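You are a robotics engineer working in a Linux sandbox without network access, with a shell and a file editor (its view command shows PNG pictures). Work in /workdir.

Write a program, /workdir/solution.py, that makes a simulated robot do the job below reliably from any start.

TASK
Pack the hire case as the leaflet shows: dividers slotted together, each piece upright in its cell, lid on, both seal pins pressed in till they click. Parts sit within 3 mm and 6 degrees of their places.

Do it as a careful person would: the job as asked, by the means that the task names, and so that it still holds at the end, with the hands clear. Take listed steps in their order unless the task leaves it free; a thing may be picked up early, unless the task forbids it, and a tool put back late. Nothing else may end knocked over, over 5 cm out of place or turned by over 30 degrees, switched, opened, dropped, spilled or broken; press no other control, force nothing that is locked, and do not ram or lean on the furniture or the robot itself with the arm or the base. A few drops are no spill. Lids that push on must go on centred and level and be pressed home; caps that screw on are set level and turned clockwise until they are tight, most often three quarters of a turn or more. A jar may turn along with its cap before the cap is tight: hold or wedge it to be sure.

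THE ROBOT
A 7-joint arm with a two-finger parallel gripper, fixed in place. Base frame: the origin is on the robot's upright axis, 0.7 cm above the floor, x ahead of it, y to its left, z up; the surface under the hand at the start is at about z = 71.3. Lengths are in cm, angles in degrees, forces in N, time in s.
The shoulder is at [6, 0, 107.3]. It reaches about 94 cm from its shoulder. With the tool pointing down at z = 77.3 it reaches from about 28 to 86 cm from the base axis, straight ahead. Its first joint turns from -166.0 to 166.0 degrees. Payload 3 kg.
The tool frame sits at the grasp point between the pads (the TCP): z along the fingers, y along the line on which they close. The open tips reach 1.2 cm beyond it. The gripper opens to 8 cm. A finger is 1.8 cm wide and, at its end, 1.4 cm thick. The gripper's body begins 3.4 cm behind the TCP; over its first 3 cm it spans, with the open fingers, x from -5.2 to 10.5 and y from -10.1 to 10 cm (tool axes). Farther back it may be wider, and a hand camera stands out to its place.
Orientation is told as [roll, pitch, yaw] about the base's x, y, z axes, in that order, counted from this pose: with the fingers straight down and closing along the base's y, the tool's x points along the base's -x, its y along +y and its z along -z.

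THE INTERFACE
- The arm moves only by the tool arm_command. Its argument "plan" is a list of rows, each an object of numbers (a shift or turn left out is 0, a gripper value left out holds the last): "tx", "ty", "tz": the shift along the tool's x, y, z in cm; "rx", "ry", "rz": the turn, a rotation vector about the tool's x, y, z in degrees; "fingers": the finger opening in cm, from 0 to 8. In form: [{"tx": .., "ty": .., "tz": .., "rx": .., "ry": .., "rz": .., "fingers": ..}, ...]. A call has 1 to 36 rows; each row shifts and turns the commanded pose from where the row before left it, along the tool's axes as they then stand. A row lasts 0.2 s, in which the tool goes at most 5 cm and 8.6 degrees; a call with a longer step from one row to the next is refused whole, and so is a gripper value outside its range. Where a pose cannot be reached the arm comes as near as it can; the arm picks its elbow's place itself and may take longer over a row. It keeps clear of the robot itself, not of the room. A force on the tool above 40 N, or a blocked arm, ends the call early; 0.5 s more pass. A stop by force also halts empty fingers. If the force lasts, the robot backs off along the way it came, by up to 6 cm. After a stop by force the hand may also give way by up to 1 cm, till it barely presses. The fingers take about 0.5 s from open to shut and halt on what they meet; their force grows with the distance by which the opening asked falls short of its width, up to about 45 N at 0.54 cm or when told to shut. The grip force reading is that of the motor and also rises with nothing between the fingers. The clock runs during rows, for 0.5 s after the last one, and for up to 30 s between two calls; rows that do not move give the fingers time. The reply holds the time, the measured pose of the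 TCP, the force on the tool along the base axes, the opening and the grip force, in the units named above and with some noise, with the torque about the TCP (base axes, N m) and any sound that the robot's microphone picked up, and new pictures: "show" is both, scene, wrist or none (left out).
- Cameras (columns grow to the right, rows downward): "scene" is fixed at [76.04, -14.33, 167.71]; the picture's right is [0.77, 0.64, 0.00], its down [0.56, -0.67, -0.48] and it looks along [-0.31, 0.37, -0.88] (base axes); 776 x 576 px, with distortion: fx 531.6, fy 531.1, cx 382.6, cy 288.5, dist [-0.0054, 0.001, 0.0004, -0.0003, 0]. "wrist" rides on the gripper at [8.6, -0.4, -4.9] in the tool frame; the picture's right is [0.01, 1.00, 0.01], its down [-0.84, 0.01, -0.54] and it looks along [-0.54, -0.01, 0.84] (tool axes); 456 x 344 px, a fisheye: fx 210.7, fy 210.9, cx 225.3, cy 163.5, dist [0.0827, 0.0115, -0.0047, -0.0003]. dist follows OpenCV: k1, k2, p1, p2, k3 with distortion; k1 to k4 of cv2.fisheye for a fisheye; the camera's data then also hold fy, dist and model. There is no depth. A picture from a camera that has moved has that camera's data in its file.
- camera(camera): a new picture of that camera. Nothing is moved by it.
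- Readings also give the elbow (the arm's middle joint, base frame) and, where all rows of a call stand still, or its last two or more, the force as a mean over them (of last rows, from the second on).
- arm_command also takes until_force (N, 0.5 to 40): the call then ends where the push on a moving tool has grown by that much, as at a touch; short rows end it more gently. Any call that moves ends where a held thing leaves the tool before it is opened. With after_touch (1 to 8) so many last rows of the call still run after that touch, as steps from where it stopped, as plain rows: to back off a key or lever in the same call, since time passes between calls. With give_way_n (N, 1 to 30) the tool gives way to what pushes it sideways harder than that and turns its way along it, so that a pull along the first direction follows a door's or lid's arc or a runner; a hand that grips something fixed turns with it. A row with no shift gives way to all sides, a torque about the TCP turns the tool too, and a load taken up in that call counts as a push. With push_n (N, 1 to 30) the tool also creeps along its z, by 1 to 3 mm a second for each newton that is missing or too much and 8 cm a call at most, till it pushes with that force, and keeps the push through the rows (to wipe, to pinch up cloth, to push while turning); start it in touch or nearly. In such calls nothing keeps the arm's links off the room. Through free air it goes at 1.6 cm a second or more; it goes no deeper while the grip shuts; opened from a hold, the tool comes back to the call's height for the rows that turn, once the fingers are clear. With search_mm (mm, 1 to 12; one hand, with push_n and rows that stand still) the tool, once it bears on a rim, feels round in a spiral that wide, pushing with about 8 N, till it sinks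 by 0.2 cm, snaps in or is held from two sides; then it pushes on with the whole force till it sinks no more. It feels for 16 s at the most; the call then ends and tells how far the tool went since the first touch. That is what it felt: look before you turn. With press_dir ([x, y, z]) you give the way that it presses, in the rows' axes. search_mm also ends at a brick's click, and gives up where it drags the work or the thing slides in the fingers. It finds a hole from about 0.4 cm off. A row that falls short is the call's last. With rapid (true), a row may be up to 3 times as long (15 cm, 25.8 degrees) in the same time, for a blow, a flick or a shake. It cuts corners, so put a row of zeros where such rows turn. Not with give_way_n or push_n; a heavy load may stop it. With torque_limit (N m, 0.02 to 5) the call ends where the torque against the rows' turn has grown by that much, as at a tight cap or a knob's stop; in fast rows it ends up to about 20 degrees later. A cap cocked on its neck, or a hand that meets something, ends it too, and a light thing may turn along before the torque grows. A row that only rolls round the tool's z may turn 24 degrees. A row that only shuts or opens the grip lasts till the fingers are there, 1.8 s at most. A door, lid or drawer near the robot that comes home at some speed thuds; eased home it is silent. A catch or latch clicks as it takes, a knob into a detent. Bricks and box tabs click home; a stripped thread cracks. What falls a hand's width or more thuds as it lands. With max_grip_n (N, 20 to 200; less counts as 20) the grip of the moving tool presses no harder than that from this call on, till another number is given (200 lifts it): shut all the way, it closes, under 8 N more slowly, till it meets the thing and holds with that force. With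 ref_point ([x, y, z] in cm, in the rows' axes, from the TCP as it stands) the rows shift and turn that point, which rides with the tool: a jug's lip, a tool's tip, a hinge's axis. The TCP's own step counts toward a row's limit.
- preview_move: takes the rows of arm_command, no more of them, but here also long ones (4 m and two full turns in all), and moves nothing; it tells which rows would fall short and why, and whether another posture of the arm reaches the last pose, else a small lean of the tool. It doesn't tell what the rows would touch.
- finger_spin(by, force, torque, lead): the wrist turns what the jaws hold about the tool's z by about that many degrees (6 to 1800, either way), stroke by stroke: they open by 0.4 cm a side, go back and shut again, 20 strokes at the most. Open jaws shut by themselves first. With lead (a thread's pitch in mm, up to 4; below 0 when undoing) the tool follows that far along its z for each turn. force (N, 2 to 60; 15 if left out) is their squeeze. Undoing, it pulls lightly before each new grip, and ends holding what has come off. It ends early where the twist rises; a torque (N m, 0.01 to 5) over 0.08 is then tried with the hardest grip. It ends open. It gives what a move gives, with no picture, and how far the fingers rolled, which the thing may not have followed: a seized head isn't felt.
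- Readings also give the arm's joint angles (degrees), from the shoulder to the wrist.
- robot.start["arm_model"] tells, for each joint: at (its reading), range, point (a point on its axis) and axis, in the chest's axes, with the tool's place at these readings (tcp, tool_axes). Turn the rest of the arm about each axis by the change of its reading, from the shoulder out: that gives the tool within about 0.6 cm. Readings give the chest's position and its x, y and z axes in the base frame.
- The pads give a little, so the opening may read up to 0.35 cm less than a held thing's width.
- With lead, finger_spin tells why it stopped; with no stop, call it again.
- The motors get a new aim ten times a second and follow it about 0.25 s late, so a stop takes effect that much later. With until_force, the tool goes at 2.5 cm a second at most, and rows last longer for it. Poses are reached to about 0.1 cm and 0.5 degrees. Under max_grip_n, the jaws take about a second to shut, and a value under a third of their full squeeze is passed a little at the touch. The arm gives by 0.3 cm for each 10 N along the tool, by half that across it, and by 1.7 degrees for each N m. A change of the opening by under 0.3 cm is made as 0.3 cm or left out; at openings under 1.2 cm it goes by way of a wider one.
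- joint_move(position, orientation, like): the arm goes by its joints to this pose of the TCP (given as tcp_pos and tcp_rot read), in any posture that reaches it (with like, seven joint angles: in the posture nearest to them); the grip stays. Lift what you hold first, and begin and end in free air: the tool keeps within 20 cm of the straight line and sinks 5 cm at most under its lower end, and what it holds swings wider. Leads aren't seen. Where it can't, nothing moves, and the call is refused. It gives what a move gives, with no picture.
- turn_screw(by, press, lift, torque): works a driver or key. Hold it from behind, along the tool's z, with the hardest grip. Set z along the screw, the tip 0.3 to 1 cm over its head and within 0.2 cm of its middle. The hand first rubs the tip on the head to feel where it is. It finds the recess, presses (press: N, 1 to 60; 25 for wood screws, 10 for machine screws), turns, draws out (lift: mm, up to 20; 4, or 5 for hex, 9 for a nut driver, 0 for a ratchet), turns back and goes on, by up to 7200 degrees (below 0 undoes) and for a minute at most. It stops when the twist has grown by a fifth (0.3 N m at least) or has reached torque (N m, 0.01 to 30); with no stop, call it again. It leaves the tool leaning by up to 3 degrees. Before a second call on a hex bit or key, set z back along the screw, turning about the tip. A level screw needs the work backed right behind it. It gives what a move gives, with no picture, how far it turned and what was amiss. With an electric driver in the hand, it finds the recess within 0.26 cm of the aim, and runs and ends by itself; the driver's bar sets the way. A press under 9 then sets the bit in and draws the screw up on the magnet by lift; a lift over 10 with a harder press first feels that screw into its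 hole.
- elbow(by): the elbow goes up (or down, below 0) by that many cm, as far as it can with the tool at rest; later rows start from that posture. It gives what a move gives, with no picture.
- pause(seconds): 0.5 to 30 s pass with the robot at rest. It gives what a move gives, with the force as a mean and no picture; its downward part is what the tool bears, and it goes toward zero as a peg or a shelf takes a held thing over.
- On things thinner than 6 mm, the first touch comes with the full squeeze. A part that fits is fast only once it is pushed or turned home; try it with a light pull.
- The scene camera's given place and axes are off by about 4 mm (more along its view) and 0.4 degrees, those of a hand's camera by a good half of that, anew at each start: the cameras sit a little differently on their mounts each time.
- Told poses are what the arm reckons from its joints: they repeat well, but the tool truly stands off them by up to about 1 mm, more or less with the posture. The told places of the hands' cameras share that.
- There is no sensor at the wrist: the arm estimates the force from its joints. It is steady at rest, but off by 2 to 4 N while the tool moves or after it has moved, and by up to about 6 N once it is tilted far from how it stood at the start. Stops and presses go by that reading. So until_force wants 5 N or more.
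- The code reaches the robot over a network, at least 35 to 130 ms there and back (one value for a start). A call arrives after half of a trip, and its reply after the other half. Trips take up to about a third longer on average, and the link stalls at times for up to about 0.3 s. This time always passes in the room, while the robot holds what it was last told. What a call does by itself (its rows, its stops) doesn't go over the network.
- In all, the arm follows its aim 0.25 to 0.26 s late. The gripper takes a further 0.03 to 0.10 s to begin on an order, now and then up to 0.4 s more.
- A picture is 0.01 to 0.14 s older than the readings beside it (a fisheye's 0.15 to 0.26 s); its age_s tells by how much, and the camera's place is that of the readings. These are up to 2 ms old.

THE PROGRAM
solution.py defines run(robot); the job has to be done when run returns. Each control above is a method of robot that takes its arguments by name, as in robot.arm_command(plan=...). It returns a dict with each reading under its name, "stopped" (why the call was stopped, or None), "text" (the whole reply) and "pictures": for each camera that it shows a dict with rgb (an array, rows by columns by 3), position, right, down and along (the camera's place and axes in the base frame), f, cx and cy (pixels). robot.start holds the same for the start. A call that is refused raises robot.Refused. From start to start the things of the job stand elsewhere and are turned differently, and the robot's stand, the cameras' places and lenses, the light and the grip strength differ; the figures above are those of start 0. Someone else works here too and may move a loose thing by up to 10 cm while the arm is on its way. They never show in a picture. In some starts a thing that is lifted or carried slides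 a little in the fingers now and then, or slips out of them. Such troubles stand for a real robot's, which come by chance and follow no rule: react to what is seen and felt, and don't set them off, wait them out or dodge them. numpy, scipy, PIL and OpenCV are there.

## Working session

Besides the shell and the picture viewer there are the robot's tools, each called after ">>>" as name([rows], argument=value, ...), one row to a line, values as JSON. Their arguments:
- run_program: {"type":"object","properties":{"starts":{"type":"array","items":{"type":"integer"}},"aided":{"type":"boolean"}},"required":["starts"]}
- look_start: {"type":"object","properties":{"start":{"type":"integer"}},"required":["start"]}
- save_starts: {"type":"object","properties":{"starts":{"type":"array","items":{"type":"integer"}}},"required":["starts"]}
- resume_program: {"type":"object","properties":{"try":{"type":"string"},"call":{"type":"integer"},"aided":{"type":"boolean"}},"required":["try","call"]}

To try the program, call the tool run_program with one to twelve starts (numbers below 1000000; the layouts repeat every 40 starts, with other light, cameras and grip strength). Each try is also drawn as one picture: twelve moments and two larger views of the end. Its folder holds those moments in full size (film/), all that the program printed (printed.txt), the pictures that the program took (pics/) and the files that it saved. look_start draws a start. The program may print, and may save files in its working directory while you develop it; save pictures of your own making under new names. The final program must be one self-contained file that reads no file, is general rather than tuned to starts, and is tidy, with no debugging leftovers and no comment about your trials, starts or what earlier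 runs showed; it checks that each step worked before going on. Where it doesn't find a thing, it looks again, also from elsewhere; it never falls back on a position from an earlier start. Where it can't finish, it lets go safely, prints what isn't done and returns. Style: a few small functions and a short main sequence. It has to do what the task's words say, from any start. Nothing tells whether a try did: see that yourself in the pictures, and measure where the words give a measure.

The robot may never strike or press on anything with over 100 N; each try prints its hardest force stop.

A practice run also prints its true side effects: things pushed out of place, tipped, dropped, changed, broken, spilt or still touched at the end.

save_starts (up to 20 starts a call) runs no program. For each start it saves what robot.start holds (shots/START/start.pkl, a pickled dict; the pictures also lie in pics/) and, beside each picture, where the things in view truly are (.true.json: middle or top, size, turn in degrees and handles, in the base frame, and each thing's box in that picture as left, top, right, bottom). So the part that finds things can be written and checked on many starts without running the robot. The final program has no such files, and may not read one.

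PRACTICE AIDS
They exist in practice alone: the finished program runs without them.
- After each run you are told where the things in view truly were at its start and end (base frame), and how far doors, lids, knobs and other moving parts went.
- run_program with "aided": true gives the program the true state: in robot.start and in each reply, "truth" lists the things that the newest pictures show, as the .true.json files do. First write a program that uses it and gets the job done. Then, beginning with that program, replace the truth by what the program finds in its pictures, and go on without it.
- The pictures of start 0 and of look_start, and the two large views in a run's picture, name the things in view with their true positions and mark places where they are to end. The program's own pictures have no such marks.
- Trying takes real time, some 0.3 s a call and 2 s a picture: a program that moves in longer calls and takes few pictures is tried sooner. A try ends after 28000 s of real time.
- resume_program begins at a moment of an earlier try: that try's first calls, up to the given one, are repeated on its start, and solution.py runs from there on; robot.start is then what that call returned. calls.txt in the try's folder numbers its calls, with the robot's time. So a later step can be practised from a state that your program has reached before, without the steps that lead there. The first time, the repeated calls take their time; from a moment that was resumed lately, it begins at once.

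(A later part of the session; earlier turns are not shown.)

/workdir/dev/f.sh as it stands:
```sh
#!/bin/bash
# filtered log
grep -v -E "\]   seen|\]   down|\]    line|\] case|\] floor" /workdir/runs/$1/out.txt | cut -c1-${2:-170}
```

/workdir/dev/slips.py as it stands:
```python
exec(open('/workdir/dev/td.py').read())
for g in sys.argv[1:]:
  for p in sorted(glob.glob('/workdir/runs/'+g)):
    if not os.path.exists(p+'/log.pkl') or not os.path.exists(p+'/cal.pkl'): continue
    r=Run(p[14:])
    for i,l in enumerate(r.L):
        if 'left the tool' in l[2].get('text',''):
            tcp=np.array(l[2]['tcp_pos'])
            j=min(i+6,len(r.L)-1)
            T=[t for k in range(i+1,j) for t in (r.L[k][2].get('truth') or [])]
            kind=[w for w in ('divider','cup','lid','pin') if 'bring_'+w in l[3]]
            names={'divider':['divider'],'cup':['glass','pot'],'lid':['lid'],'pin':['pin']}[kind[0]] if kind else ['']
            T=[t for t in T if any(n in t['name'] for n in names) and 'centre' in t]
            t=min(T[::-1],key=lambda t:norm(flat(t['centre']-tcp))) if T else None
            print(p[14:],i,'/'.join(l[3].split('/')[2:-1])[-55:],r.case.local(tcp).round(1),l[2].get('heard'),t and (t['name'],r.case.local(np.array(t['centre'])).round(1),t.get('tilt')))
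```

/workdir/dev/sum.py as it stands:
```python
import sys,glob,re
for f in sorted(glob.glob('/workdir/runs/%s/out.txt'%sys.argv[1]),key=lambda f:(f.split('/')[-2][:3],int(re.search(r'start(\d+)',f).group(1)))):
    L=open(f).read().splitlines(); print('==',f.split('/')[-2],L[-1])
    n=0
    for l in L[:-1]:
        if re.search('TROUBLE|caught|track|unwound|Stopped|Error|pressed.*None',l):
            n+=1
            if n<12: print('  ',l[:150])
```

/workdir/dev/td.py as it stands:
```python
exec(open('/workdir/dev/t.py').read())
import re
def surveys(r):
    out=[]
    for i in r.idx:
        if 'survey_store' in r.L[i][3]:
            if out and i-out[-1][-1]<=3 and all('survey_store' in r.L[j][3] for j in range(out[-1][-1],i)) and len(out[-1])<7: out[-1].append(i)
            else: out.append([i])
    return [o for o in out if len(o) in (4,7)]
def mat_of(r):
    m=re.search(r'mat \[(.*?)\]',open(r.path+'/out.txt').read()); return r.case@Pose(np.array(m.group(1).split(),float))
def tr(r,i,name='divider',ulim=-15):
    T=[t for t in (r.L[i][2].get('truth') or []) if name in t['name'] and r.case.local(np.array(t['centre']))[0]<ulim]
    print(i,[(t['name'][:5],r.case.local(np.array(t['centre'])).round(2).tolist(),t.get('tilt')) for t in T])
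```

>>> run_program(starts=[0,1,2,4,7,8,9,11,21,22,23,24], aided=true)

```text
start 0: the program ran to its end; ended at 1353 s after 576 calls; force stops 0; side effects: none; picture: runs/030_start0/film.png
truly, at the start (base frame, cm): long divider middle [15.4, 44.8, 73.8], turned 135.0 degrees; long divider middle [17.2, 46.6, 73.8], turned 135.0 degrees; short divider middle [10.0, 39.5, 73.8], turned 135.0 degrees; short divider middle [12.3, 39.4, 73.8], turned 135.0 degrees; short divider middle [13.6, 43.1, 73.8], turned 135.0 degrees; shot glass middle [24.2, 20.6, 74.5], turned -178.0 degrees; shot glass middle [32.1, 12.3, 74.5], turned 31.0 degrees; shot glass middle [72.3, 13.3, 74.8], turned 153.0 degrees; shot glass middle [62.0, 34.0, 74.5], turned 35.0 degrees; votive glass middle [58.7, -12.7, 74.1], turned -154.0 degrees; votive glass middle [76.4, 5.2, 74.1], turned -153.0 degrees; votive glass middle [65.1, 25.0, 74.7], turned -31.0 degrees; votive glass middle [47.6, 8.6, 74.7], turned 37.0 degrees; sauce pot middle [51.0, -1.2, 74.6], turned 104.0 degrees; sauce pot middle [62.8, -6.5, 74.3], turned 109.0 degrees; sauce pot middle [59.1, 12.3, 74.6], turned 93.0 degrees
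truly, at the end (base frame, cm): long divider middle [46.8, 33.9, 74.1], turned 136.0 degrees; long divider middle [42.8, 29.8, 74.1], turned 136.0 degrees; short divider middle [48.9, 27.9, 74.1], turned 46.0 degrees; short divider middle [40.7, 35.9, 74.1], turned 46.0 degrees; short divider middle [44.8, 31.9, 74.1], turned 46.0 degrees; shot glass middle [42.9, 25.8, 75.2], turned -161.0 degrees; shot glass middle [38.9, 29.7, 75.2], turned 48.0 degrees; shot glass middle [51.0, 34.0, 75.2], turned -176.0 degrees; shot glass middle [46.8, 38.0, 75.2], turned 56.0 degrees; votive glass middle [38.6, 37.8, 75.1], turned -93.0 degrees; votive glass middle [51.1, 25.7, 75.1], turned -122.0 degrees; votive glass middle [46.8, 29.9, 75.1], turned -21.0 degrees; votive glass middle [42.8, 33.9, 75.1], turned 68.0 degrees; sauce pot middle [42.6, 42.0, 75.0], turned 150.0 degrees; sauce pot middle [34.7, 33.6, 75.0], turned 157.0 degrees; sauce pot middle [55.2, 30.0, 75.0], turned 124.0 degrees
cpu 52 calls 577 pics 177

start 1: the program ran to its end; ended at 1301 s after 528 calls; force stops 0; side effects: none; picture: runs/030_start1/film.png
truly, at the start (base frame, cm): long divider middle [16.4, 62.9, 75.3], turned 143.0 degrees; long divider middle [16.9, 66.2, 75.3], turned 139.0 degrees; short divider middle [11.0, 57.9, 75.3], turned 139.0 degrees; short divider middle [12.0, 60.5, 75.3], turned 139.0 degrees; short divider middle [13.6, 62.4, 75.3], turned 139.0 degrees; shot glass middle [63.7, 35.3, 76.3], turned -47.0 degrees; shot glass middle [65.4, 12.6, 75.8], turned -161.0 degrees; shot glass middle [76.7, 45.3, 75.8], turned 125.0 degrees; shot glass middle [57.8, 32.7, 76.3], turned 163.0 degrees; votive glass middle [52.4, 18.4,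 76.0], turned 61.0 degrees; votive glass middle [46.0, 23.1, 75.9], turned -38.0 degrees; votive glass middle [84.5, 35.8, 75.7], turned 131.0 degrees; votive glass middle [64.1, 51.6, 76.2], turned -140.0 degrees; sauce pot middle [37.2, 34.4, 76.1], turned 40.0 degrees; sauce pot middle [70.8, 18.5, 75.6], turned -76.0 degrees; sauce pot middle [79.3, 29.9, 75.6], turned 146.0 degrees
truly, at the end (base frame, cm): long divider middle [43.1, 51.4, 75.6], turned 139.0 degrees; long divider middle [46.8, 55.8, 75.6], turned 139.0 degrees; short divider middle [45.0, 53.6, 75.6], turned 49.0 degrees; short divider middle [40.6, 57.4, 75.6], turned 49.0 degrees; short divider middle [49.3, 49.9, 75.6], turned 49.0 degrees; shot glass middle [39.0, 51.1, 76.7], turned -57.0 degrees; shot glass middle [46.5, 59.8, 76.7], turned -126.0 degrees; shot glass middle [43.3, 47.3, 76.7], turned 174.0 degrees; shot glass middle [51.0, 56.1, 76.7], turned -163.0 degrees; votive glass middle [42.7, 55.5, 76.6], turned 94.0 degrees; votive glass middle [38.3, 59.3, 76.6], turned -33.0 degrees; votive glass middle [51.5, 48.0, 76.6], turned 46.0 degrees; votive glass middle [47.1, 51.8, 76.6], turned -165.0 degrees; sauce pot middle [34.6, 54.9, 76.5], turned 44.0 degrees; sauce pot middle [42.1, 63.6, 76.5], turned -42.0 degrees; sauce pot middle [47.8, 43.6, 76.5], turned 180.0 degrees
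cpu 43 calls 529 pics 162

start 2: the program ran to its end; ended at 1267 s after 517 calls; force stops 1, the hardest at 40 N; side effects: none; picture: runs/030_start2/film.png
truly, at the start (base frame, cm): long divider middle [17.8, 44.6, 74.3], turned 130.0 degrees; long divider middle [19.8, 46.3, 74.3], turned 130.0 degrees; short divider middle [13.6, 38.6, 74.3], turned 133.0 degrees; short divider middle [13.9, 41.3, 74.3], turned 130.0 degrees; short divider middle [15.8, 43.0, 74.3], turned 130.0 degrees; shot glass middle [44.8, 7.0, 75.3], turned -14.0 degrees; shot glass middle [59.5, 35.4, 75.0], turned -49.0 degrees; shot glass middle [67.1, 26.5, 75.0], turned -80.0 degrees; shot glass middle [69.3, 2.4, 75.3], turned 77.0 degrees; votive glass middle [45.6, -5.7, 75.0], turned -16.0 degrees; votive glass middle [61.6, 16.2, 75.2], turned -75.0 degrees; votive glass middle [37.6, 7.3, 75.2], turned -137.0 degrees; votive glass middle [76.3, -2.7, 74.7], turned 136.0 degrees; sauce pot middle [58.1, -16.2, 74.6], turned 156.0 degrees; sauce pot middle [61.0, 0.0, 75.1], turned 82.0 degrees; sauce pot middle [80.1, 10.8, 74.9], turned -31.0 degrees
truly, at the end (base frame, cm): long divider middle [43.7, 26.9, 74.7], turned 130.0 degrees; long divider middle [48.2, 30.7, 74.7], turned 130.0 degrees; short divider middle [49.8, 24.3, 74.7], turned 40.0 degrees; short divider middle [42.2, 33.3, 74.7], turned 40.0 degrees; short divider middle [45.9, 28.9, 74.7], turned 40.0 degrees; shot glass middle [52.4, 30.3, 75.7], turned 11.0 degrees; shot glass middle [43.2, 22.7, 75.7], turned -25.0 degrees; shot glass middle [39.4, 27.1, 75.7], turned -56.0 degrees; shot glass middle [48.5, 34.8, 75.7], turned 117.0 degrees; votive glass middle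 [40.3, 35.5, 75.6], turned 39.0 degrees; votive glass middle [47.8, 26.6, 75.6], turned -35.0 degrees; votive glass middle [44.0, 31.1, 75.6], turned -97.0 degrees; votive glass middle [51.7, 21.9, 75.6], turned -154.0 degrees; sauce pot middle [44.7, 39.5, 75.5], turned -149.0 degrees; sauce pot middle [35.6, 31.8, 75.5], turned 153.0 degrees; sauce pot middle [56.2, 25.8, 75.5], turned -5.0 degrees
cpu 41 calls 518 pics 152

start 4: the program ran to its end; ended at 1256 s after 520 calls; force stops 0; side effects: none; picture: runs/030_start4/film.png
truly, at the start (base frame, cm): long divider middle [16.2, 61.5, 74.4], turned 137.0 degrees; long divider middle [18.7, 63.7, 74.4], turned 136.0 degrees; short divider middle [11.7, 56.4, 74.4], turned 136.0 degrees; short divider middle [13.5, 58.2, 74.4], turned 136.0 degrees; short divider middle [15.4, 58.9, 74.4], turned 136.0 degrees; shot glass middle [57.9, 13.0, 75.4], turned 19.0 degrees; shot glass middle [62.8, 6.5, 74.9], turned 54.0 degrees; shot glass middle [68.1, 31.7, 75.4], turned -29.0 degrees; shot glass middle [54.9, 61.0, 74.9], turned 2.0 degrees; votive glass middle [45.6, 23.6, 75.3], turned 108.0 degrees; votive glass middle [58.4, 26.9, 75.3], turned 11.0 degrees; votive glass middle [80.1, 36.8, 75.1], turned -59.0 degrees; votive glass middle [77.3, 21.0, 74.8], turned -164.0 degrees; sauce pot middle [51.6, 18.7, 75.3], turned 84.0 degrees; sauce pot middle [43.1, 32.4, 75.3], turned -112.0 degrees; sauce pot middle [63.8, 38.1, 75.3], turned -45.0 degrees
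truly, at the end (base frame, cm): long divider middle [44.3, 47.6, 74.8], turned 136.0 degrees; long divider middle [48.3, 51.8, 74.8], turned 136.0 degrees; short divider middle [46.3, 49.7, 74.8], turned 46.0 degrees; short divider middle [42.2, 53.7, 74.8], turned 46.0 degrees; short divider middle [50.5, 45.7, 74.8], turned 46.0 degrees; shot glass middle [52.4, 51.9, 75.8], turned 35.0 degrees; shot glass middle [40.1, 47.5, 75.8], turned 100.0 degrees; shot glass middle [48.4, 55.9, 75.8], turned -13.0 degrees; shot glass middle [44.4, 43.4, 75.8], turned 18.0 degrees; votive glass middle [48.4, 47.6, 75.7], turned 109.0 degrees; votive glass middle [44.3, 51.6, 75.7], turned 26.0 degrees; votive glass middle [52.5, 43.6, 75.7], turned -118.0 degrees; votive glass middle [40.0, 55.7, 75.7], turned -134.0 degrees; sauce pot middle [48.6, 39.3, 75.6], turned 115.0 degrees; sauce pot middle [36.0, 51.5, 75.6], turned -111.0 degrees; sauce pot middle [56.7, 47.7, 75.6], turned -29.0 degrees
cpu 43 calls 521 pics 167

start 7: the program ran to its end; ended at 1185 s after 489 calls; force stops 0; side effects: none; picture: runs/030_start7/film.png
truly, at the start (base frame, cm): long divider middle [21.1, 47.0, 73.7], turned 131.0 degrees; long divider middle [24.5, 47.5, 73.7], turned 138.0 degrees; short divider middle [14.5, 42.6, 73.7], turned 131.0 degrees; short divider middle [17.2, 43.6, 73.7], turned 131.0 degrees; short divider middle [17.8, 46.3, 73.7], turned 135.0 degrees; shot glass middle [58.9, -9.1, 74.8], turned 27.0 degrees; shot glass middle [39.0, 14.4, 74.8], turned -95.0 degrees; shot glass middle [63.7, 17.3, 74.8], turned -55.0 degrees; shot glass middle [73.6, 27.5, 74.5], turned -119.0 degrees; votive glass middle [69.5, 4.0, 74.7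], turned -163.0 degrees; votive glass middle [82.8, 9.4, 74.7], turned -173.0 degrees; votive glass middle [50.1, 5.1, 74.7], turned -59.0 degrees; votive glass middle [76.9, 5.5, 74.7], turned -146.0 degrees; sauce pot middle [59.0, 6.7, 74.6], turned 38.0 degrees; sauce pot middle [71.3, -5.6, 74.3], turned 39.0 degrees; sauce pot middle [73.5, 16.2, 74.6], turned -69.0 degrees
truly, at the end (base frame, cm): long divider middle [52.6, 33.7, 74.1], turned 131.0 degrees; long divider middle [48.1, 29.7, 74.1], turned 131.0 degrees; short divider middle [50.3, 31.8, 74.1], turned 41.0 degrees; short divider middle [46.4, 36.3, 74.1], turned 41.0 degrees; short divider middle [54.3, 27.2, 74.1], turned 41.0 degrees; shot glass middle [52.8, 38.1, 75.2], turned 83.0 degrees; shot glass middle [56.8, 33.5, 75.2], turned -83.0 degrees; shot glass middle [47.7, 25.4, 75.2], turned -29.0 degrees; shot glass middle [43.8, 30.0, 75.2], turned -93.0 degrees; votive glass middle [44.4, 38.6, 75.1], turned -122.0 degrees; votive glass middle [56.3, 24.9, 75.1], turned -132.0 degrees; votive glass middle [52.2, 29.4, 75.1], turned -18.0 degrees; votive glass middle [48.4, 34.0, 75.1], turned -105.0 degrees; sauce pot middle [51.7, 20.9, 75.0], turned 79.0 degrees; sauce pot middle [39.9, 34.5, 75.0], turned 81.0 degrees; sauce pot middle [48.8, 42.6, 75.0], turned -43.0 degrees
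cpu 41 calls 490 pics 146

start 8: the program ran to its end; ended at 1410 s after 470 calls; force stops 0; side effects: none; picture: runs/030_start8/film.png
truly, at the start (base frame, cm): long divider middle [16.3, 61.4, 75.1], turned 141.0 degrees; long divider middle [17.9, 63.3, 75.1], turned 141.0 degrees; short divider middle [11.7, 55.5, 75.1], turned 141.0 degrees; short divider middle [13.2, 57.4, 75.1], turned 141.0 degrees; short divider middle [14.8, 59.4, 75.1], turned 141.0 degrees; shot glass middle [82.1, 41.5, 75.9], turned 156.0 degrees; shot glass middle [57.2, 36.5, 76.2], turned -169.0 degrees; shot glass middle [52.5, 30.8, 76.2], turned 18.0 degrees; shot glass middle [65.8, 44.2, 76.2], turned -33.0 degrees; votive glass middle [56.5, 19.2, 76.1], turned -96.0 degrees; votive glass middle [72.8, 17.0, 75.5], turned -58.0 degrees; votive glass middle [72.7, 34.1, 76.1], turned -106.0 degrees; votive glass middle [87.0, 35.1, 75.5], turned -166.0 degrees; sauce pot middle [65.9, 9.4, 75.4], turned -100.0 degrees; sauce pot middle [61.3, 29.3, 76.0], turned 73.0 degrees; sauce pot middle [74.9, 27.9, 76.0], turned 35.0 degrees
truly, at the end (base frame, cm): long divider middle [44.4, 49.6, 75.5], turned 141.0 degrees; long divider middle [48.0, 54.1, 75.5], turned 141.0 degrees; short divider middle [46.2, 51.9, 75.5], turned 51.0 degrees; short divider middle [41.7, 55.5, 75.5], turned 51.0 degrees; short divider middle [50.7, 48.3, 75.5], turned 51.0 degrees; shot glass middle [82.1, 41.5, 75.9], turned 156.0 degrees; shot glass middle [57.2, 36.5, 76.2], turned -169.0 degrees; shot glass middle [52.5, 30.7, 76.2], turned 18.0 degrees; shot glass middle [65.8, 44.2, 76.2], turned -33.0 degrees; votive glass middle [44.0, 53.7, 76.4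], turned -61.0 degrees; votive glass middle [48.5, 50.0, 76.4], turned -69.0 degrees; votive glass middle [39.6, 57.3, 76.4], turned 0.0 degrees; votive glass middle [86.2, 33.7, 74.8], turned 61.0 degrees; sauce pot middle [65.9, 9.4, 75.4], turned -100.0 degrees; sauce pot middle [61.3, 29.3, 76.0], turned 73.0 degrees; sauce pot middle [25.9, 49.3, 76.0], turned 87.0 degrees
cpu 117 calls 471 pics 231

start 9: the program ran to its end; ended at 1423 s after 532 calls; force stops 0; side effects: hc pin1 on the floor; picture: runs/030_start9/film.png
truly, at the start (base frame, cm): long divider middle [25.9, 57.0, 73.7], turned 139.0 degrees; long divider middle [27.5, 59.0, 73.7], turned 139.0 degrees; short divider middle [19.2, 51.5, 73.7], turned -29.0 degrees; short divider middle [22.5, 53.2, 73.7], turned 139.0 degrees; short divider middle [23.3, 56.7, 73.7], turned 136.0 degrees; shot glass middle [67.1, 14.6, 74.8], turned -169.0 degrees; shot glass middle [80.5, 24.1, 74.8], turned 109.0 degrees; shot glass middle [61.0, 10.8, 74.5], turned 131.0 degrees; shot glass middle [66.7, 55.4, 74.5], turned 122.0 degrees; votive glass middle [71.7, 9.2, 74.7], turned 46.0 degrees; votive glass middle [73.9, 37.7, 74.7], turned 61.0 degrees; votive glass middle [54.7, 16.4, 74.4], turned 41.0 degrees; votive glass middle [71.4, 24.3, 74.7], turned 158.0 degrees; sauce pot middle [53.6, 27.9, 74.6], turned 167.0 degrees; sauce pot middle [45.2, 35.9, 74.6], turned -49.0 degrees; sauce pot middle [85.5, 15.4, 74.0], turned -51.0 degrees
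truly, at the end (base frame, cm): long divider middle [54.0, 43.6, 74.1], turned 138.0 degrees; long divider middle [57.8, 48.1, 74.1], turned 138.0 degrees; short divider middle [55.9, 45.9, 74.1], turned -131.0 degrees; short divider middle [60.4, 42.0, 74.1], turned 49.0 degrees; short divider middle [51.5, 49.8, 74.1], turned 48.0 degrees; shot glass middle [49.8, 43.3, 75.2], turned -165.0 degrees; shot glass middle [57.6, 52.2, 75.2], turned 142.0 degrees; shot glass middle [62.1, 48.3, 75.2], turned 163.0 degrees; shot glass middle [54.2, 39.4, 75.2], turned 22.0 degrees; votive glass middle [58.1, 44.0, 75.1], turned 50.0 degrees; votive glass middle [49.3, 51.8, 75.1], turned 80.0 degrees; votive glass middle [62.6, 39.8, 75.1], turned 60.0 degrees; votive glass middle [53.7, 47.8, 75.1], turned -168.0 degrees; sauce pot middle [53.2, 56.1, 75.0], turned -175.0 degrees; sauce pot middle [66.5, 44.5, 75.0], turned -46.0 degrees; sauce pot middle [58.6, 35.5, 75.0], turned -18.0 degrees
cpu 42 calls 533 pics 220

start 11: the program ran to its end; ended at 549 s after 159 calls; force stops 0; side effects: none; picture: runs/030_start11/film.png
truly, at the start (base frame, cm): long divider middle [0.0, 69.1, 75.4], turned 130.0 degrees; long divider middle [2.4, 70.2, 75.4], turned 136.0 degrees; short divider middle [-6.9, 62.9, 75.4], turned 135.0 degrees; short divider middle [-3.1, 64.4, 75.4], turned -38.0 degrees; short divider middle [-1.3, 66.3, 75.4], turned 136.0 degrees; shot glass middle [7.3, 48.5, 76.5], turned -28.0 degrees; shot glass middle [26.4, 32.4, 76.5], turned -114.0 degrees; shot glass middle [58.6, 21.9, 76.2], turned 69.0 degrees; shot glass middle [64.7, 35.5, 76.5], turned -144.0 degrees; votive glass middle [33.8, 28.2, 76.4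], turned -80.0 degrees; votive glass middle [48.2, 44.1, 76.4], turned -127.0 degrees; votive glass middle [50.2, 19.9, 76.4], turned -112.0 degrees; votive glass middle [59.7, 31.8, 76.4], turned 85.0 degrees; sauce pot middle [53.7, 47.4, 76.3], turned 31.0 degrees; sauce pot middle [41.1, 14.2, 76.1], turned 24.0 degrees; sauce pot middle [62.3, 42.6, 76.3], turned 14.0 degrees
truly, at the end (base frame, cm): long divider middle [33.5, 57.6, 75.8], turned 136.0 degrees; long divider middle [2.4, 70.2, 75.4], turned 136.0 degrees; short divider middle [-6.9, 63.0, 75.4], turned 135.0 degrees; short divider middle [-3.1, 64.4, 75.4], turned -38.0 degrees; short divider middle [-1.3, 66.3, 75.4], turned 136.0 degrees; shot glass middle [7.3, 48.5, 76.5], turned -28.0 degrees; shot glass middle [26.4, 32.4, 76.5], turned -114.0 degrees; shot glass middle [58.6, 21.9, 76.2], turned 69.0 degrees; shot glass middle [64.7, 35.5, 76.5], turned -144.0 degrees; votive glass middle [33.8, 28.2, 76.4], turned -80.0 degrees; votive glass middle [48.2, 44.1, 76.4], turned -127.0 degrees; votive glass middle [50.2, 19.9, 76.4], turned -112.0 degrees; votive glass middle [59.7, 31.8, 76.4], turned 85.0 degrees; sauce pot middle [53.7, 47.4, 76.3], turned 31.0 degrees; sauce pot middle [41.1, 14.2, 76.1], turned 24.0 degrees; sauce pot middle [62.3, 42.6, 76.3], turned 14.0 degrees
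cpu 56 calls 160 pics 131

start 21: the program ran to its end; ended at 1293 s after 519 calls; force stops 0; side effects: none; picture: runs/030_start21/film.png
truly, at the start (base frame, cm): long divider middle [32.5, 52.1, 75.0], turned 130.0 degrees; long divider middle [34.5, 53.8, 75.0], turned 130.0 degrees; short divider middle [28.3, 46.2, 75.0], turned 130.0 degrees; short divider middle [28.5, 48.7, 75.0], turned 130.0 degrees; short divider middle [30.5, 50.4, 75.0], turned 130.0 degrees; shot glass middle [79.9, 32.8, 76.1], turned -46.0 degrees; shot glass middle [69.7, -4.4, 76.1], turned -164.0 degrees; shot glass middle [58.6, 10.1, 76.1], turned -124.0 degrees; shot glass middle [69.1, 15.9, 76.1], turned 109.0 degrees; votive glass middle [89.0, 22.1, 76.0], turned -17.0 degrees; votive glass middle [51.4, 21.7, 76.0], turned -32.0 degrees; votive glass middle [79.9, 18.1, 76.0], turned -109.0 degrees; votive glass middle [49.8, 17.3, 76.0], turned -142.0 degrees; sauce pot middle [82.3, 23.9, 75.9], turned -125.0 degrees; sauce pot middle [76.2, 3.9, 75.9], turned -149.0 degrees; sauce pot middle [87.9, 9.2, 75.9], turned 44.0 degrees
truly, at the end (base frame, cm): long divider middle [59.0, 34.4, 75.4], turned 130.0 degrees; long divider middle [63.6, 38.3, 75.4], turned 130.0 degrees; short divider middle [65.3, 31.7, 75.4], turned 40.0 degrees; short divider middle [57.4, 40.9, 75.4], turned 40.0 degrees; short divider middle [61.4, 36.3, 75.4], turned 40.0 degrees; shot glass middle [58.6, 30.2, 76.5], turned -6.0 degrees; shot glass middle [54.8, 34.7, 76.5], turned -79.0 degrees; shot glass middle [67.9, 37.9, 76.5], turned -98.0 degrees; shot glass middle [64.1, 42.5, 76.5], turned 134.0 degrees; votive glass middle [67.3, 29.4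, 76.4], turned -52.0 degrees; votive glass middle [59.4, 38.6, 76.4], turned -22.0 degrees; votive glass middle [55.6, 43.2, 76.4], turned -84.0 degrees; votive glass middle [63.2, 34.0, 76.4], turned -117.0 degrees; sauce pot middle [50.9, 39.4, 76.3], turned -99.0 degrees; sauce pot middle [71.9, 33.3, 76.3], turned -109.0 degrees; sauce pot middle [62.7, 25.4, 76.3], turned 84.0 degrees
cpu 45 calls 520 pics 153

start 22: the program ran to its end; ended at 1213 s after 412 calls; force stops 0; side effects: none; picture: runs/030_start22/film.png
truly, at the start (base frame, cm): long divider middle [30.4, 50.3, 74.5], turned 132.0 degrees; long divider middle [32.3, 52.1, 74.5], turned 132.0 degrees; short divider middle [24.7, 45.2, 74.5], turned 132.0 degrees; short divider middle [26.6, 46.9, 74.5], turned 132.0 degrees; short divider middle [28.5, 48.6, 74.5], turned -47.0 degrees; shot glass middle [43.0, 22.9, 75.5], turned -49.0 degrees; shot glass middle [53.7, 8.2, 75.2], turned -155.0 degrees; shot glass middle [91.0, 13.2, 75.5], turned 50.0 degrees; shot glass middle [64.9, 8.3, 75.5], turned 101.0 degrees; votive glass middle [66.9, -1.5, 75.4], turned 105.0 degrees; votive glass middle [54.1, 19.7, 75.4], turned -8.0 degrees; votive glass middle [93.3, 20.3, 75.1], turned -91.0 degrees; votive glass middle [74.1, 3.5, 75.4], turned 61.0 degrees; sauce pot middle [77.6, 14.9, 75.3], turned 113.0 degrees; sauce pot middle [84.8, 29.1, 74.8], turned -16.0 degrees; sauce pot middle [82.8, 17.7, 75.3], turned 17.0 degrees
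truly, at the end (base frame, cm): long divider middle [56.9, 34.1, 74.9], turned 132.0 degrees; long divider middle [61.2, 38.1, 74.9], turned 132.0 degrees; short divider middle [59.1, 36.1, 74.9], turned 42.0 degrees; short divider middle [55.1, 40.5, 74.9], turned 42.0 degrees; short divider middle [63.0, 31.8, 74.9], turned -138.0 degrees; shot glass middle [43.0, 22.9, 75.5], turned -49.0 degrees; shot glass middle [53.7, 8.2, 75.2], turned -155.0 degrees; shot glass middle [53.9, 19.3, 75.5], turned 64.0 degrees; shot glass middle [64.9, 8.3, 75.5], turned 101.0 degrees; votive glass middle [53.1, 42.6, 75.8], turned 147.0 degrees; votive glass middle [61.1, 33.9, 75.8], turned 19.0 degrees; votive glass middle [93.3, 20.3, 75.1], turned -91.0 degrees; votive glass middle [57.1, 38.3, 75.8], turned 103.0 degrees; sauce pot middle [77.6, 14.9, 75.3], turned 113.0 degrees; sauce pot middle [35.4, 39.5, 75.4], turned 57.0 degrees; sauce pot middle [27.4, 48.3, 75.4], turned 89.0 degrees
cpu 81 calls 413 pics 229

start 23: the program ran to its end; ended at 1254 s after 508 calls; force stops 0; side effects: none; picture: runs/030_start23/film.png
truly, at the start (base frame, cm): long divider middle [29.3, 46.6, 75.1], turned 133.0 degrees; long divider middle [32.5, 48.6, 75.1], turned 134.0 degrees; short divider middle [24.1, 40.8, 75.1], turned 126.0 degrees; short divider middle [25.5, 43.1, 75.1], turned 133.0 degrees; short divider middle [27.4, 44.8, 75.1], turned 133.0 degrees; shot glass middle [40.6, 17.6, 75.8], turned 133.0 degrees; shot glass middle [70.6, -13.4, 75.6], turned -138.0 degrees; shot glass middle [79.6, 2.7, 76.1], turned 143.0 degrees; shot glass middle [63.7, 0.8, 76.1], turned -2.0 degrees; votive glass middle [64.5, 12.4, 76.0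], turned -73.0 degrees; votive glass middle [77.5, -7.1, 75.5], turned 21.0 degrees; votive glass middle [92.4, 15.6, 75.8], turned -164.0 degrees; votive glass middle [51.7, 16.1, 76.0], turned 82.0 degrees; sauce pot middle [82.3, 22.8, 75.9], turned 159.0 degrees; sauce pot middle [76.8, 9.7, 75.9], turned -49.0 degrees; sauce pot middle [52.8, 9.5, 75.9], turned 23.0 degrees
truly, at the end (base frame, cm): long divider middle [55.7, 29.9, 75.4], turned 132.0 degrees; long divider middle [60.0, 33.7, 75.4], turned 132.0 degrees; short divider middle [57.9, 31.8, 75.5], turned 42.0 degrees; short divider middle [54.0, 36.1, 75.5], turned 42.0 degrees; short divider middle [61.7, 27.5, 75.5], turned 42.0 degrees; shot glass middle [64.2, 33.4, 76.5], turned 145.0 degrees; shot glass middle [51.5, 30.0, 76.5], turned -82.0 degrees; shot glass middle [55.5, 25.7, 76.5], turned 169.0 degrees; shot glass middle [60.3, 37.7, 76.5], turned 40.0 degrees; votive glass middle [52.0, 38.4, 76.4], turned -46.0 degrees; votive glass middle [59.8, 29.6, 76.4], turned 64.0 degrees; votive glass middle [63.7, 25.1, 76.4], turned 18.0 degrees; votive glass middle [55.9, 34.0, 76.4], turned 109.0 degrees; sauce pot middle [56.4, 42.3, 76.3], turned -174.0 degrees; sauce pot middle [59.2, 21.3, 76.3], turned -27.0 degrees; sauce pot middle [68.1, 29.1, 76.3], turned 50.0 degrees
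cpu 43 calls 509 pics 170

start 24: the program ran to its end; ended at 1943 s after 679 calls; force stops 0; side effects: none; picture: runs/030_start24/film.png
truly, at the start (base frame, cm): long divider middle [39.1, 39.5, 74.4], turned 98.0 degrees; long divider middle [40.7, 40.7, 74.4], turned 97.0 degrees; short divider middle [29.9, 37.4, 74.4], turned 90.0 degrees; short divider middle [32.7, 39.7, 74.4], turned -83.0 degrees; short divider middle [35.4, 40.0, 74.4], turned 97.0 degrees; shot glass middle [37.4, -10.6, 75.5], turned 29.0 degrees; shot glass middle [41.1, -1.6, 75.5], turned -42.0 degrees; shot glass middle [65.8, 14.2, 75.5], turned -51.0 degrees; shot glass middle [66.6, -28.6, 75.5], turned 175.0 degrees; votive glass middle [37.6, -22.1, 75.4], turned -69.0 degrees; votive glass middle [68.9, -12.6, 75.4], turned 42.0 degrees; votive glass middle [34.9, -2.9, 75.4], turned 76.0 degrees; votive glass middle [57.8, -20.2, 75.4], turned 50.0 degrees; sauce pot middle [47.9, -13.1, 75.3], turned -58.0 degrees; sauce pot middle [55.9, -32.1, 75.0], turned 32.0 degrees; sauce pot middle [42.1, -29.4, 75.3], turned 62.0 degrees
truly, at the end (base frame, cm): long divider middle [50.6, 10.5, 74.8], turned 97.0 degrees; long divider middle [56.7, 11.3, 74.8], turned 97.0 degrees; short divider middle [53.7, 10.9, 74.8], turned 7.0 degrees; short divider middle [54.4, 4.8, 74.8], turned -173.0 degrees; short divider middle [53.0, 17.0, 74.8], turned 7.0 degrees; shot glass middle [60.2, 8.4, 75.9], turned 51.0 degrees; shot glass middle [59.4, 14.5, 75.9], turned 54.0 degrees; shot glass middle [47.9, 7.2, 75.9], turned -15.0 degrees; shot glass middle [47.3, 13.2, 75.9], turned -151.0 degrees; votive glass middle [54.7, 1.6, 75.8], turned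 -77.0 degrees; votive glass middle [52.6, 20.0, 75.8], turned 64.0 degrees; votive glass middle [54.0, 7.8, 75.8], turned 143.0 degrees; votive glass middle [53.3, 13.9, 75.8], turned 73.0 degrees; sauce pot middle [58.8, 20.7, 75.7], turned -37.0 degrees; sauce pot middle [60.9, 2.3, 75.7], turned 74.0 degrees; sauce pot middle [46.5, 19.3, 75.7], turned 120.0 degrees
cpu 111 calls 680 pics 289
```

```bash
cd /workdir && python3 dev/sum.py '030*'; grep -c "packed and sealed" runs/030*/out.txt; python3 dev/slips.py '030*'
```

```text
== 030_start0 cpu 52 calls 577 pics 177
   [58]   track [0.19 0.05 0.  ] -0.04 0.89
   [116]   track [-0.02 -0.15  0.  ] 0.41 0.99
   [154]   caught [ 0.16 -0.03  3.7 ]
   [155]   caught [ 0.13 -0.04  3.72]
   [172]   caught [ 0.18 -0.07  3.73]
   [173]   caught [ 0.18 -0.07  3.75]
   [183] TROUBLE the divider doesn't go in
   [261]   track [0.13 0.12 0.  ] 0.51 0.97
   [330]   track [0.17 0.07 0.  ] 0.34 0.99
   [361]   track [0.2  0.14 0.  ] 0.18 0.94
== 030_start1 cpu 43 calls 529 pics 162
   [184]   track [ 0.04 -0.13  0.  ] 0.34 0.92
   [394]   track [-0.05 -0.02  0.  ] 0.08 0.58
== 030_start2 cpu 41 calls 518 pics 152
   [57]   track [ 0.17 -0.02  0.  ] -0.09 0.88
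   [115]   track [-0.03 -0.12  0.  ] 0.06 0.96
   [144]   track [-0.01 -0.13  0.  ] 0.34 0.97
   [215]   unwound [27.2, -22.6, 11.2, 141.4, 4.7, 61.0, -4.0]
   [391]   unwound [27.2, -22.6, 11.1, 141.3, 5.1, 61.0, -4.3]
   [468] TROUBLE stopped in row 7: the force on the tool passed its limit at 40 N (the readings are from after the stop); the commanded pose is now the m
== 030_start4 cpu 43 calls 521 pics 167
   [195]   track [ 0.05 -0.18  0.  ] -0.37 0.91
   [374]   track [-0.09 -0.03  0.  ] 0.01 0.58
   [468] TROUBLE stopped in row 9: the arm was blocked (forearm on something outside); the commanded pose is now the measured one
== 030_start7 cpu 41 calls 490 pics 146
   [86]   track [0.14 0.   0.  ] 0.32 0.77
   [115]   track [-0.08 -0.13  0.  ] -0.04 0.93
   [352]   track [-0.07  0.03  0.  ] 0.12 0.49
   [354]   track again [ 0.01 -0.01  0.  ] -0.03 0.81
== 030_start8 cpu 117 calls 471 pics 231
   [115]   track [-0.04 -0.18  0.  ] -0.06 0.95
   [188] TROUBLE stopped in row 5: the held thing left the tool; the commanded pose is now the measured one
   [246] TROUBLE stopped in row 6: the held thing left the tool; the commanded pose is now the measured one
   [333] TROUBLE the votive glass doesn't go into its cell
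   [365] TROUBLE the votive glass doesn't go into its cell
   [407] TROUBLE stopped in row 5: the held thing left the tool; the commanded pose is now the measured one
   [467] TROUBLE the shot glass has moved
   [467] Stopped because the shot glass has moved. Not done: pieces, lid, seal pins.
== 030_start9 cpu 42 calls 533 pics 220
   [206]   track [ 0.03 -0.17  0.  ] 0.13 0.95
   [487] TROUBLE no loose pin is to be seen
   [497] TROUBLE no loose pin is to be seen
   [507] TROUBLE no loose pin is to be seen
   [517] TROUBLE no loose pin is to be seen
   [527] TROUBLE no loose pin is to be seen
   [529] Stopped because no loose pin is to be seen. Not done: seal pins.
== 030_start11 cpu 56 calls 160 pics 131
   [65] TROUBLE the hand has no room
   [87] TROUBLE the hand has no room
   [109] TROUBLE the hand has no room
   [131] TROUBLE the hand has no room
   [153] TROUBLE the hand has no room
   [156] Stopped because the hand has no room. Not done: dividers, pieces, lid, seal pins.
== 030_start21 cpu 45 calls 520 pics 153
== 030_start22 cpu 81 calls 413 pics 229
   [92]   track [ 0.12 -0.    0.  ] 0.16 0.83
   [336] TROUBLE the hand has no room
   [356] TROUBLE the hand has no room
   [373] TROUBLE the hand has no room
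   [390] TROUBLE the hand has no room
   [407] TROUBLE the hand has no room
   [409] Stopped because the hand has no room. Not done: pieces, lid, seal pins.
== 030_start23 cpu 43 calls 509 pics 170
   [57]   track [0.15 0.06 0.  ] -0.11 0.89
   [115]   track [-0.   -0.13  0.  ] 0.03 0.98
   [243]   track [ 0.23 -0.22  0.  ] -1.22 0.53
   [245]   track again [ 0.52 -0.29  0.  ] -1.13 0.96
   [412] TROUBLE something is in the hand's way
   [463] TROUBLE something is in the hand's way
   [468]   unwound [15.4, -23.9, 17.3, 140.6, 7.7, 62.4, -6.3]
   [474] TROUBLE something is in the hand's way
   [483] TROUBLE something is in the hand's way
   [487]   unwound [15.0, -23.8, 17.6, 140.3, 7.9, 62.8, -6.4]
   [494] TROUBLE something is in the hand's way
== 030_start24 cpu 111 calls 680 pics 289
   [131]   track [-0.01 -0.13  0.  ] -0.05 0.95
   [189]   track [ 0.05 -0.14  0.  ] -0.23 0.9
   [231] TROUBLE something is in the hand's way
   [282]   unwound [1.7, -23.1, 14.6, 141.5, 6.4, 60.9, -5.0]
   [287] TROUBLE something is in the hand's way
   [324] TROUBLE something is in the hand's way
   [416]   track [-0.12 -0.09  0.  ] -0.38 0.69
   [508]   track [-0.11  0.01  0.  ] 0.14 0.54
   [510]   track again [-0.05 -0.01  0.  ] 0.04 0.85
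runs/030_start0/out.txt:1
runs/030_start1/out.txt:1
runs/030_start11/out.txt:0
runs/030_start2/out.txt:1
runs/030_start21/out.txt:1
runs/030_start22/out.txt:0
runs/030_start23/out.txt:0
runs/030_start24/out.txt:1
runs/030_start4/out.txt:1
runs/030_start7/out.txt:1
runs/030_start8/out.txt:0
runs/030_start9/out.txt:0
030_start8 187 bring_cup/go/follow [37.7 -8.  15. ] thud ('sauce pot', array([37.5, -1.1,  2.7]), 0)
030_start8 245 bring_cup/take_cup/lift/feel/follow [42.5 12.1  7.6] None ('votive glass', array([42.1, 12.2,  2.2]), 0)
030_start8 406 bring_cup/go/follow [28.3  7.3 15.1] None ('shot glass', array([20.2,  6. ,  2.9]), 0)
```

```bash
cd /workdir; dev/f.sh 030_start11 260 | head -20
```

```text
[23] cups [('vo', 37.9, -12.8, 0, 0.76), ('vo', 20.4, -18.0, 0, 0.72), ('vo', 36.5, 2.4, 0, 0.68), ('vo', 19.8, 3.4, 0, 0.66), ('sa', 28.3, -9.9, 0, 0.8), ('sa', 31.2, 11.9, 0, 0.72), ('sa', 21.6, 9.5, 0, 0.71), ('sa', 35.3, -22.5, 13, 0.68), ('sh', 37.7, 8.5,
[26] pin [  3.57 -25.81   0.43] -175 90 0.99
[29] pin [19.97 -9.15  1.03] -137 90 0.94
[36] store [-31.03   2.19  -0.2 ] [(23.4, -32.3, -11.8, 0.0), (23.4, -31.3, -9.3, 0.0), (17.4, -31.3, -14.6, 0.0), (17.4, -33.1, -20.9, 0.0), (17.4, -31.3, -17.3, 0.0)] 5
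[39] divider 23.4 grasp [1.66 0.   3.35] 0.75 relook [ 0.05 -0.02  0.  ] 0.94
[65] store [-31.01   2.15  -0.22] [(23.4, -31.2, -9.3, 0.0), (17.4, -31.3, -14.7, 0.0), (17.4, -33.1, -21.0, 0.0), (17.4, -31.3, -17.3, 0.0)] 4
[65] TROUBLE the hand has no room
[75] cups [('vo', 37.9, -12.9, 0, 0.78), ('vo', 20.4, -18.1, 0, 0.73), ('vo', 19.9, 3.3, 0, 0.69), ('vo', 36.6, 2.3, 0, 0.69), ('sa', 28.3, -10.0, 0, 0.82), ('sa', 31.2, 11.9, 0, 0.73), ('sa', 21.7, 9.5, 0, 0.71), ('sa', 35.3, -22.6, 13, 0.69), ('sh', 37.8, 8.
[78] pin [19.97 -9.21  1.03] -137 90 0.97
[80] pin [  3.56 -25.83   0.43] -176 90 0.98
[87] store [-31.     2.23  -0.21] [(23.4, -31.3, -9.2, 0.0), (17.4, -31.3, -14.6, 0.0), (17.4, -33.1, -20.9, 0.0), (17.4, -31.3, -17.2, 0.0)] 4
[87] TROUBLE the hand has no room
[97] cups [('vo', 37.9, -12.9, 0, 0.74), ('vo', 20.4, -18.1, 0, 0.69), ('vo', 19.9, 3.3, 0, 0.67), ('vo', 36.6, 2.3, 0, 0.67), ('sa', 28.3, -10.1, 0, 0.75), ('sa', 31.2, 11.8, 0, 0.73), ('sa', 21.7, 9.5, 0, 0.68), ('sa', 35.4, -22.6, 13, 0.68), ('sh', 37.8, 8.
[100] pin [  3.57 -25.87   0.43] -175 90 0.97
[102] pin [20.01 -9.22  1.03] -137 90 0.95
[109] store [-30.97   2.18  -0.22] [(23.4, -31.3, -9.3, 0.0), (17.4, -31.3, -14.6, 0.0), (17.4, -33.1, -20.9, 0.0), (17.4, -31.3, -17.3, 0.0)] 4
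[109] TROUBLE the hand has no room
[119] cups [('vo', 38.0, -12.9, 0, 0.79), ('vo', 36.6, 2.3, 0, 0.71), ('vo', 20.4, -18.1, 0, 0.7), ('vo', 19.9, 3.3, 0, 0.69), ('sa', 28.3, -10.0, 0, 0.8), ('sa', 31.2, 11.9, 0, 0.74), ('sa', 21.7, 9.5, 0, 0.71), ('sa', 35.4, -22.6, 13, 0.69), ('sh', 37.7, 8.4
[122] pin [20.01 -9.2   1.03] -137 90 0.97
[124] pin [  3.58 -25.84   0.43] -175 90 0.95
```

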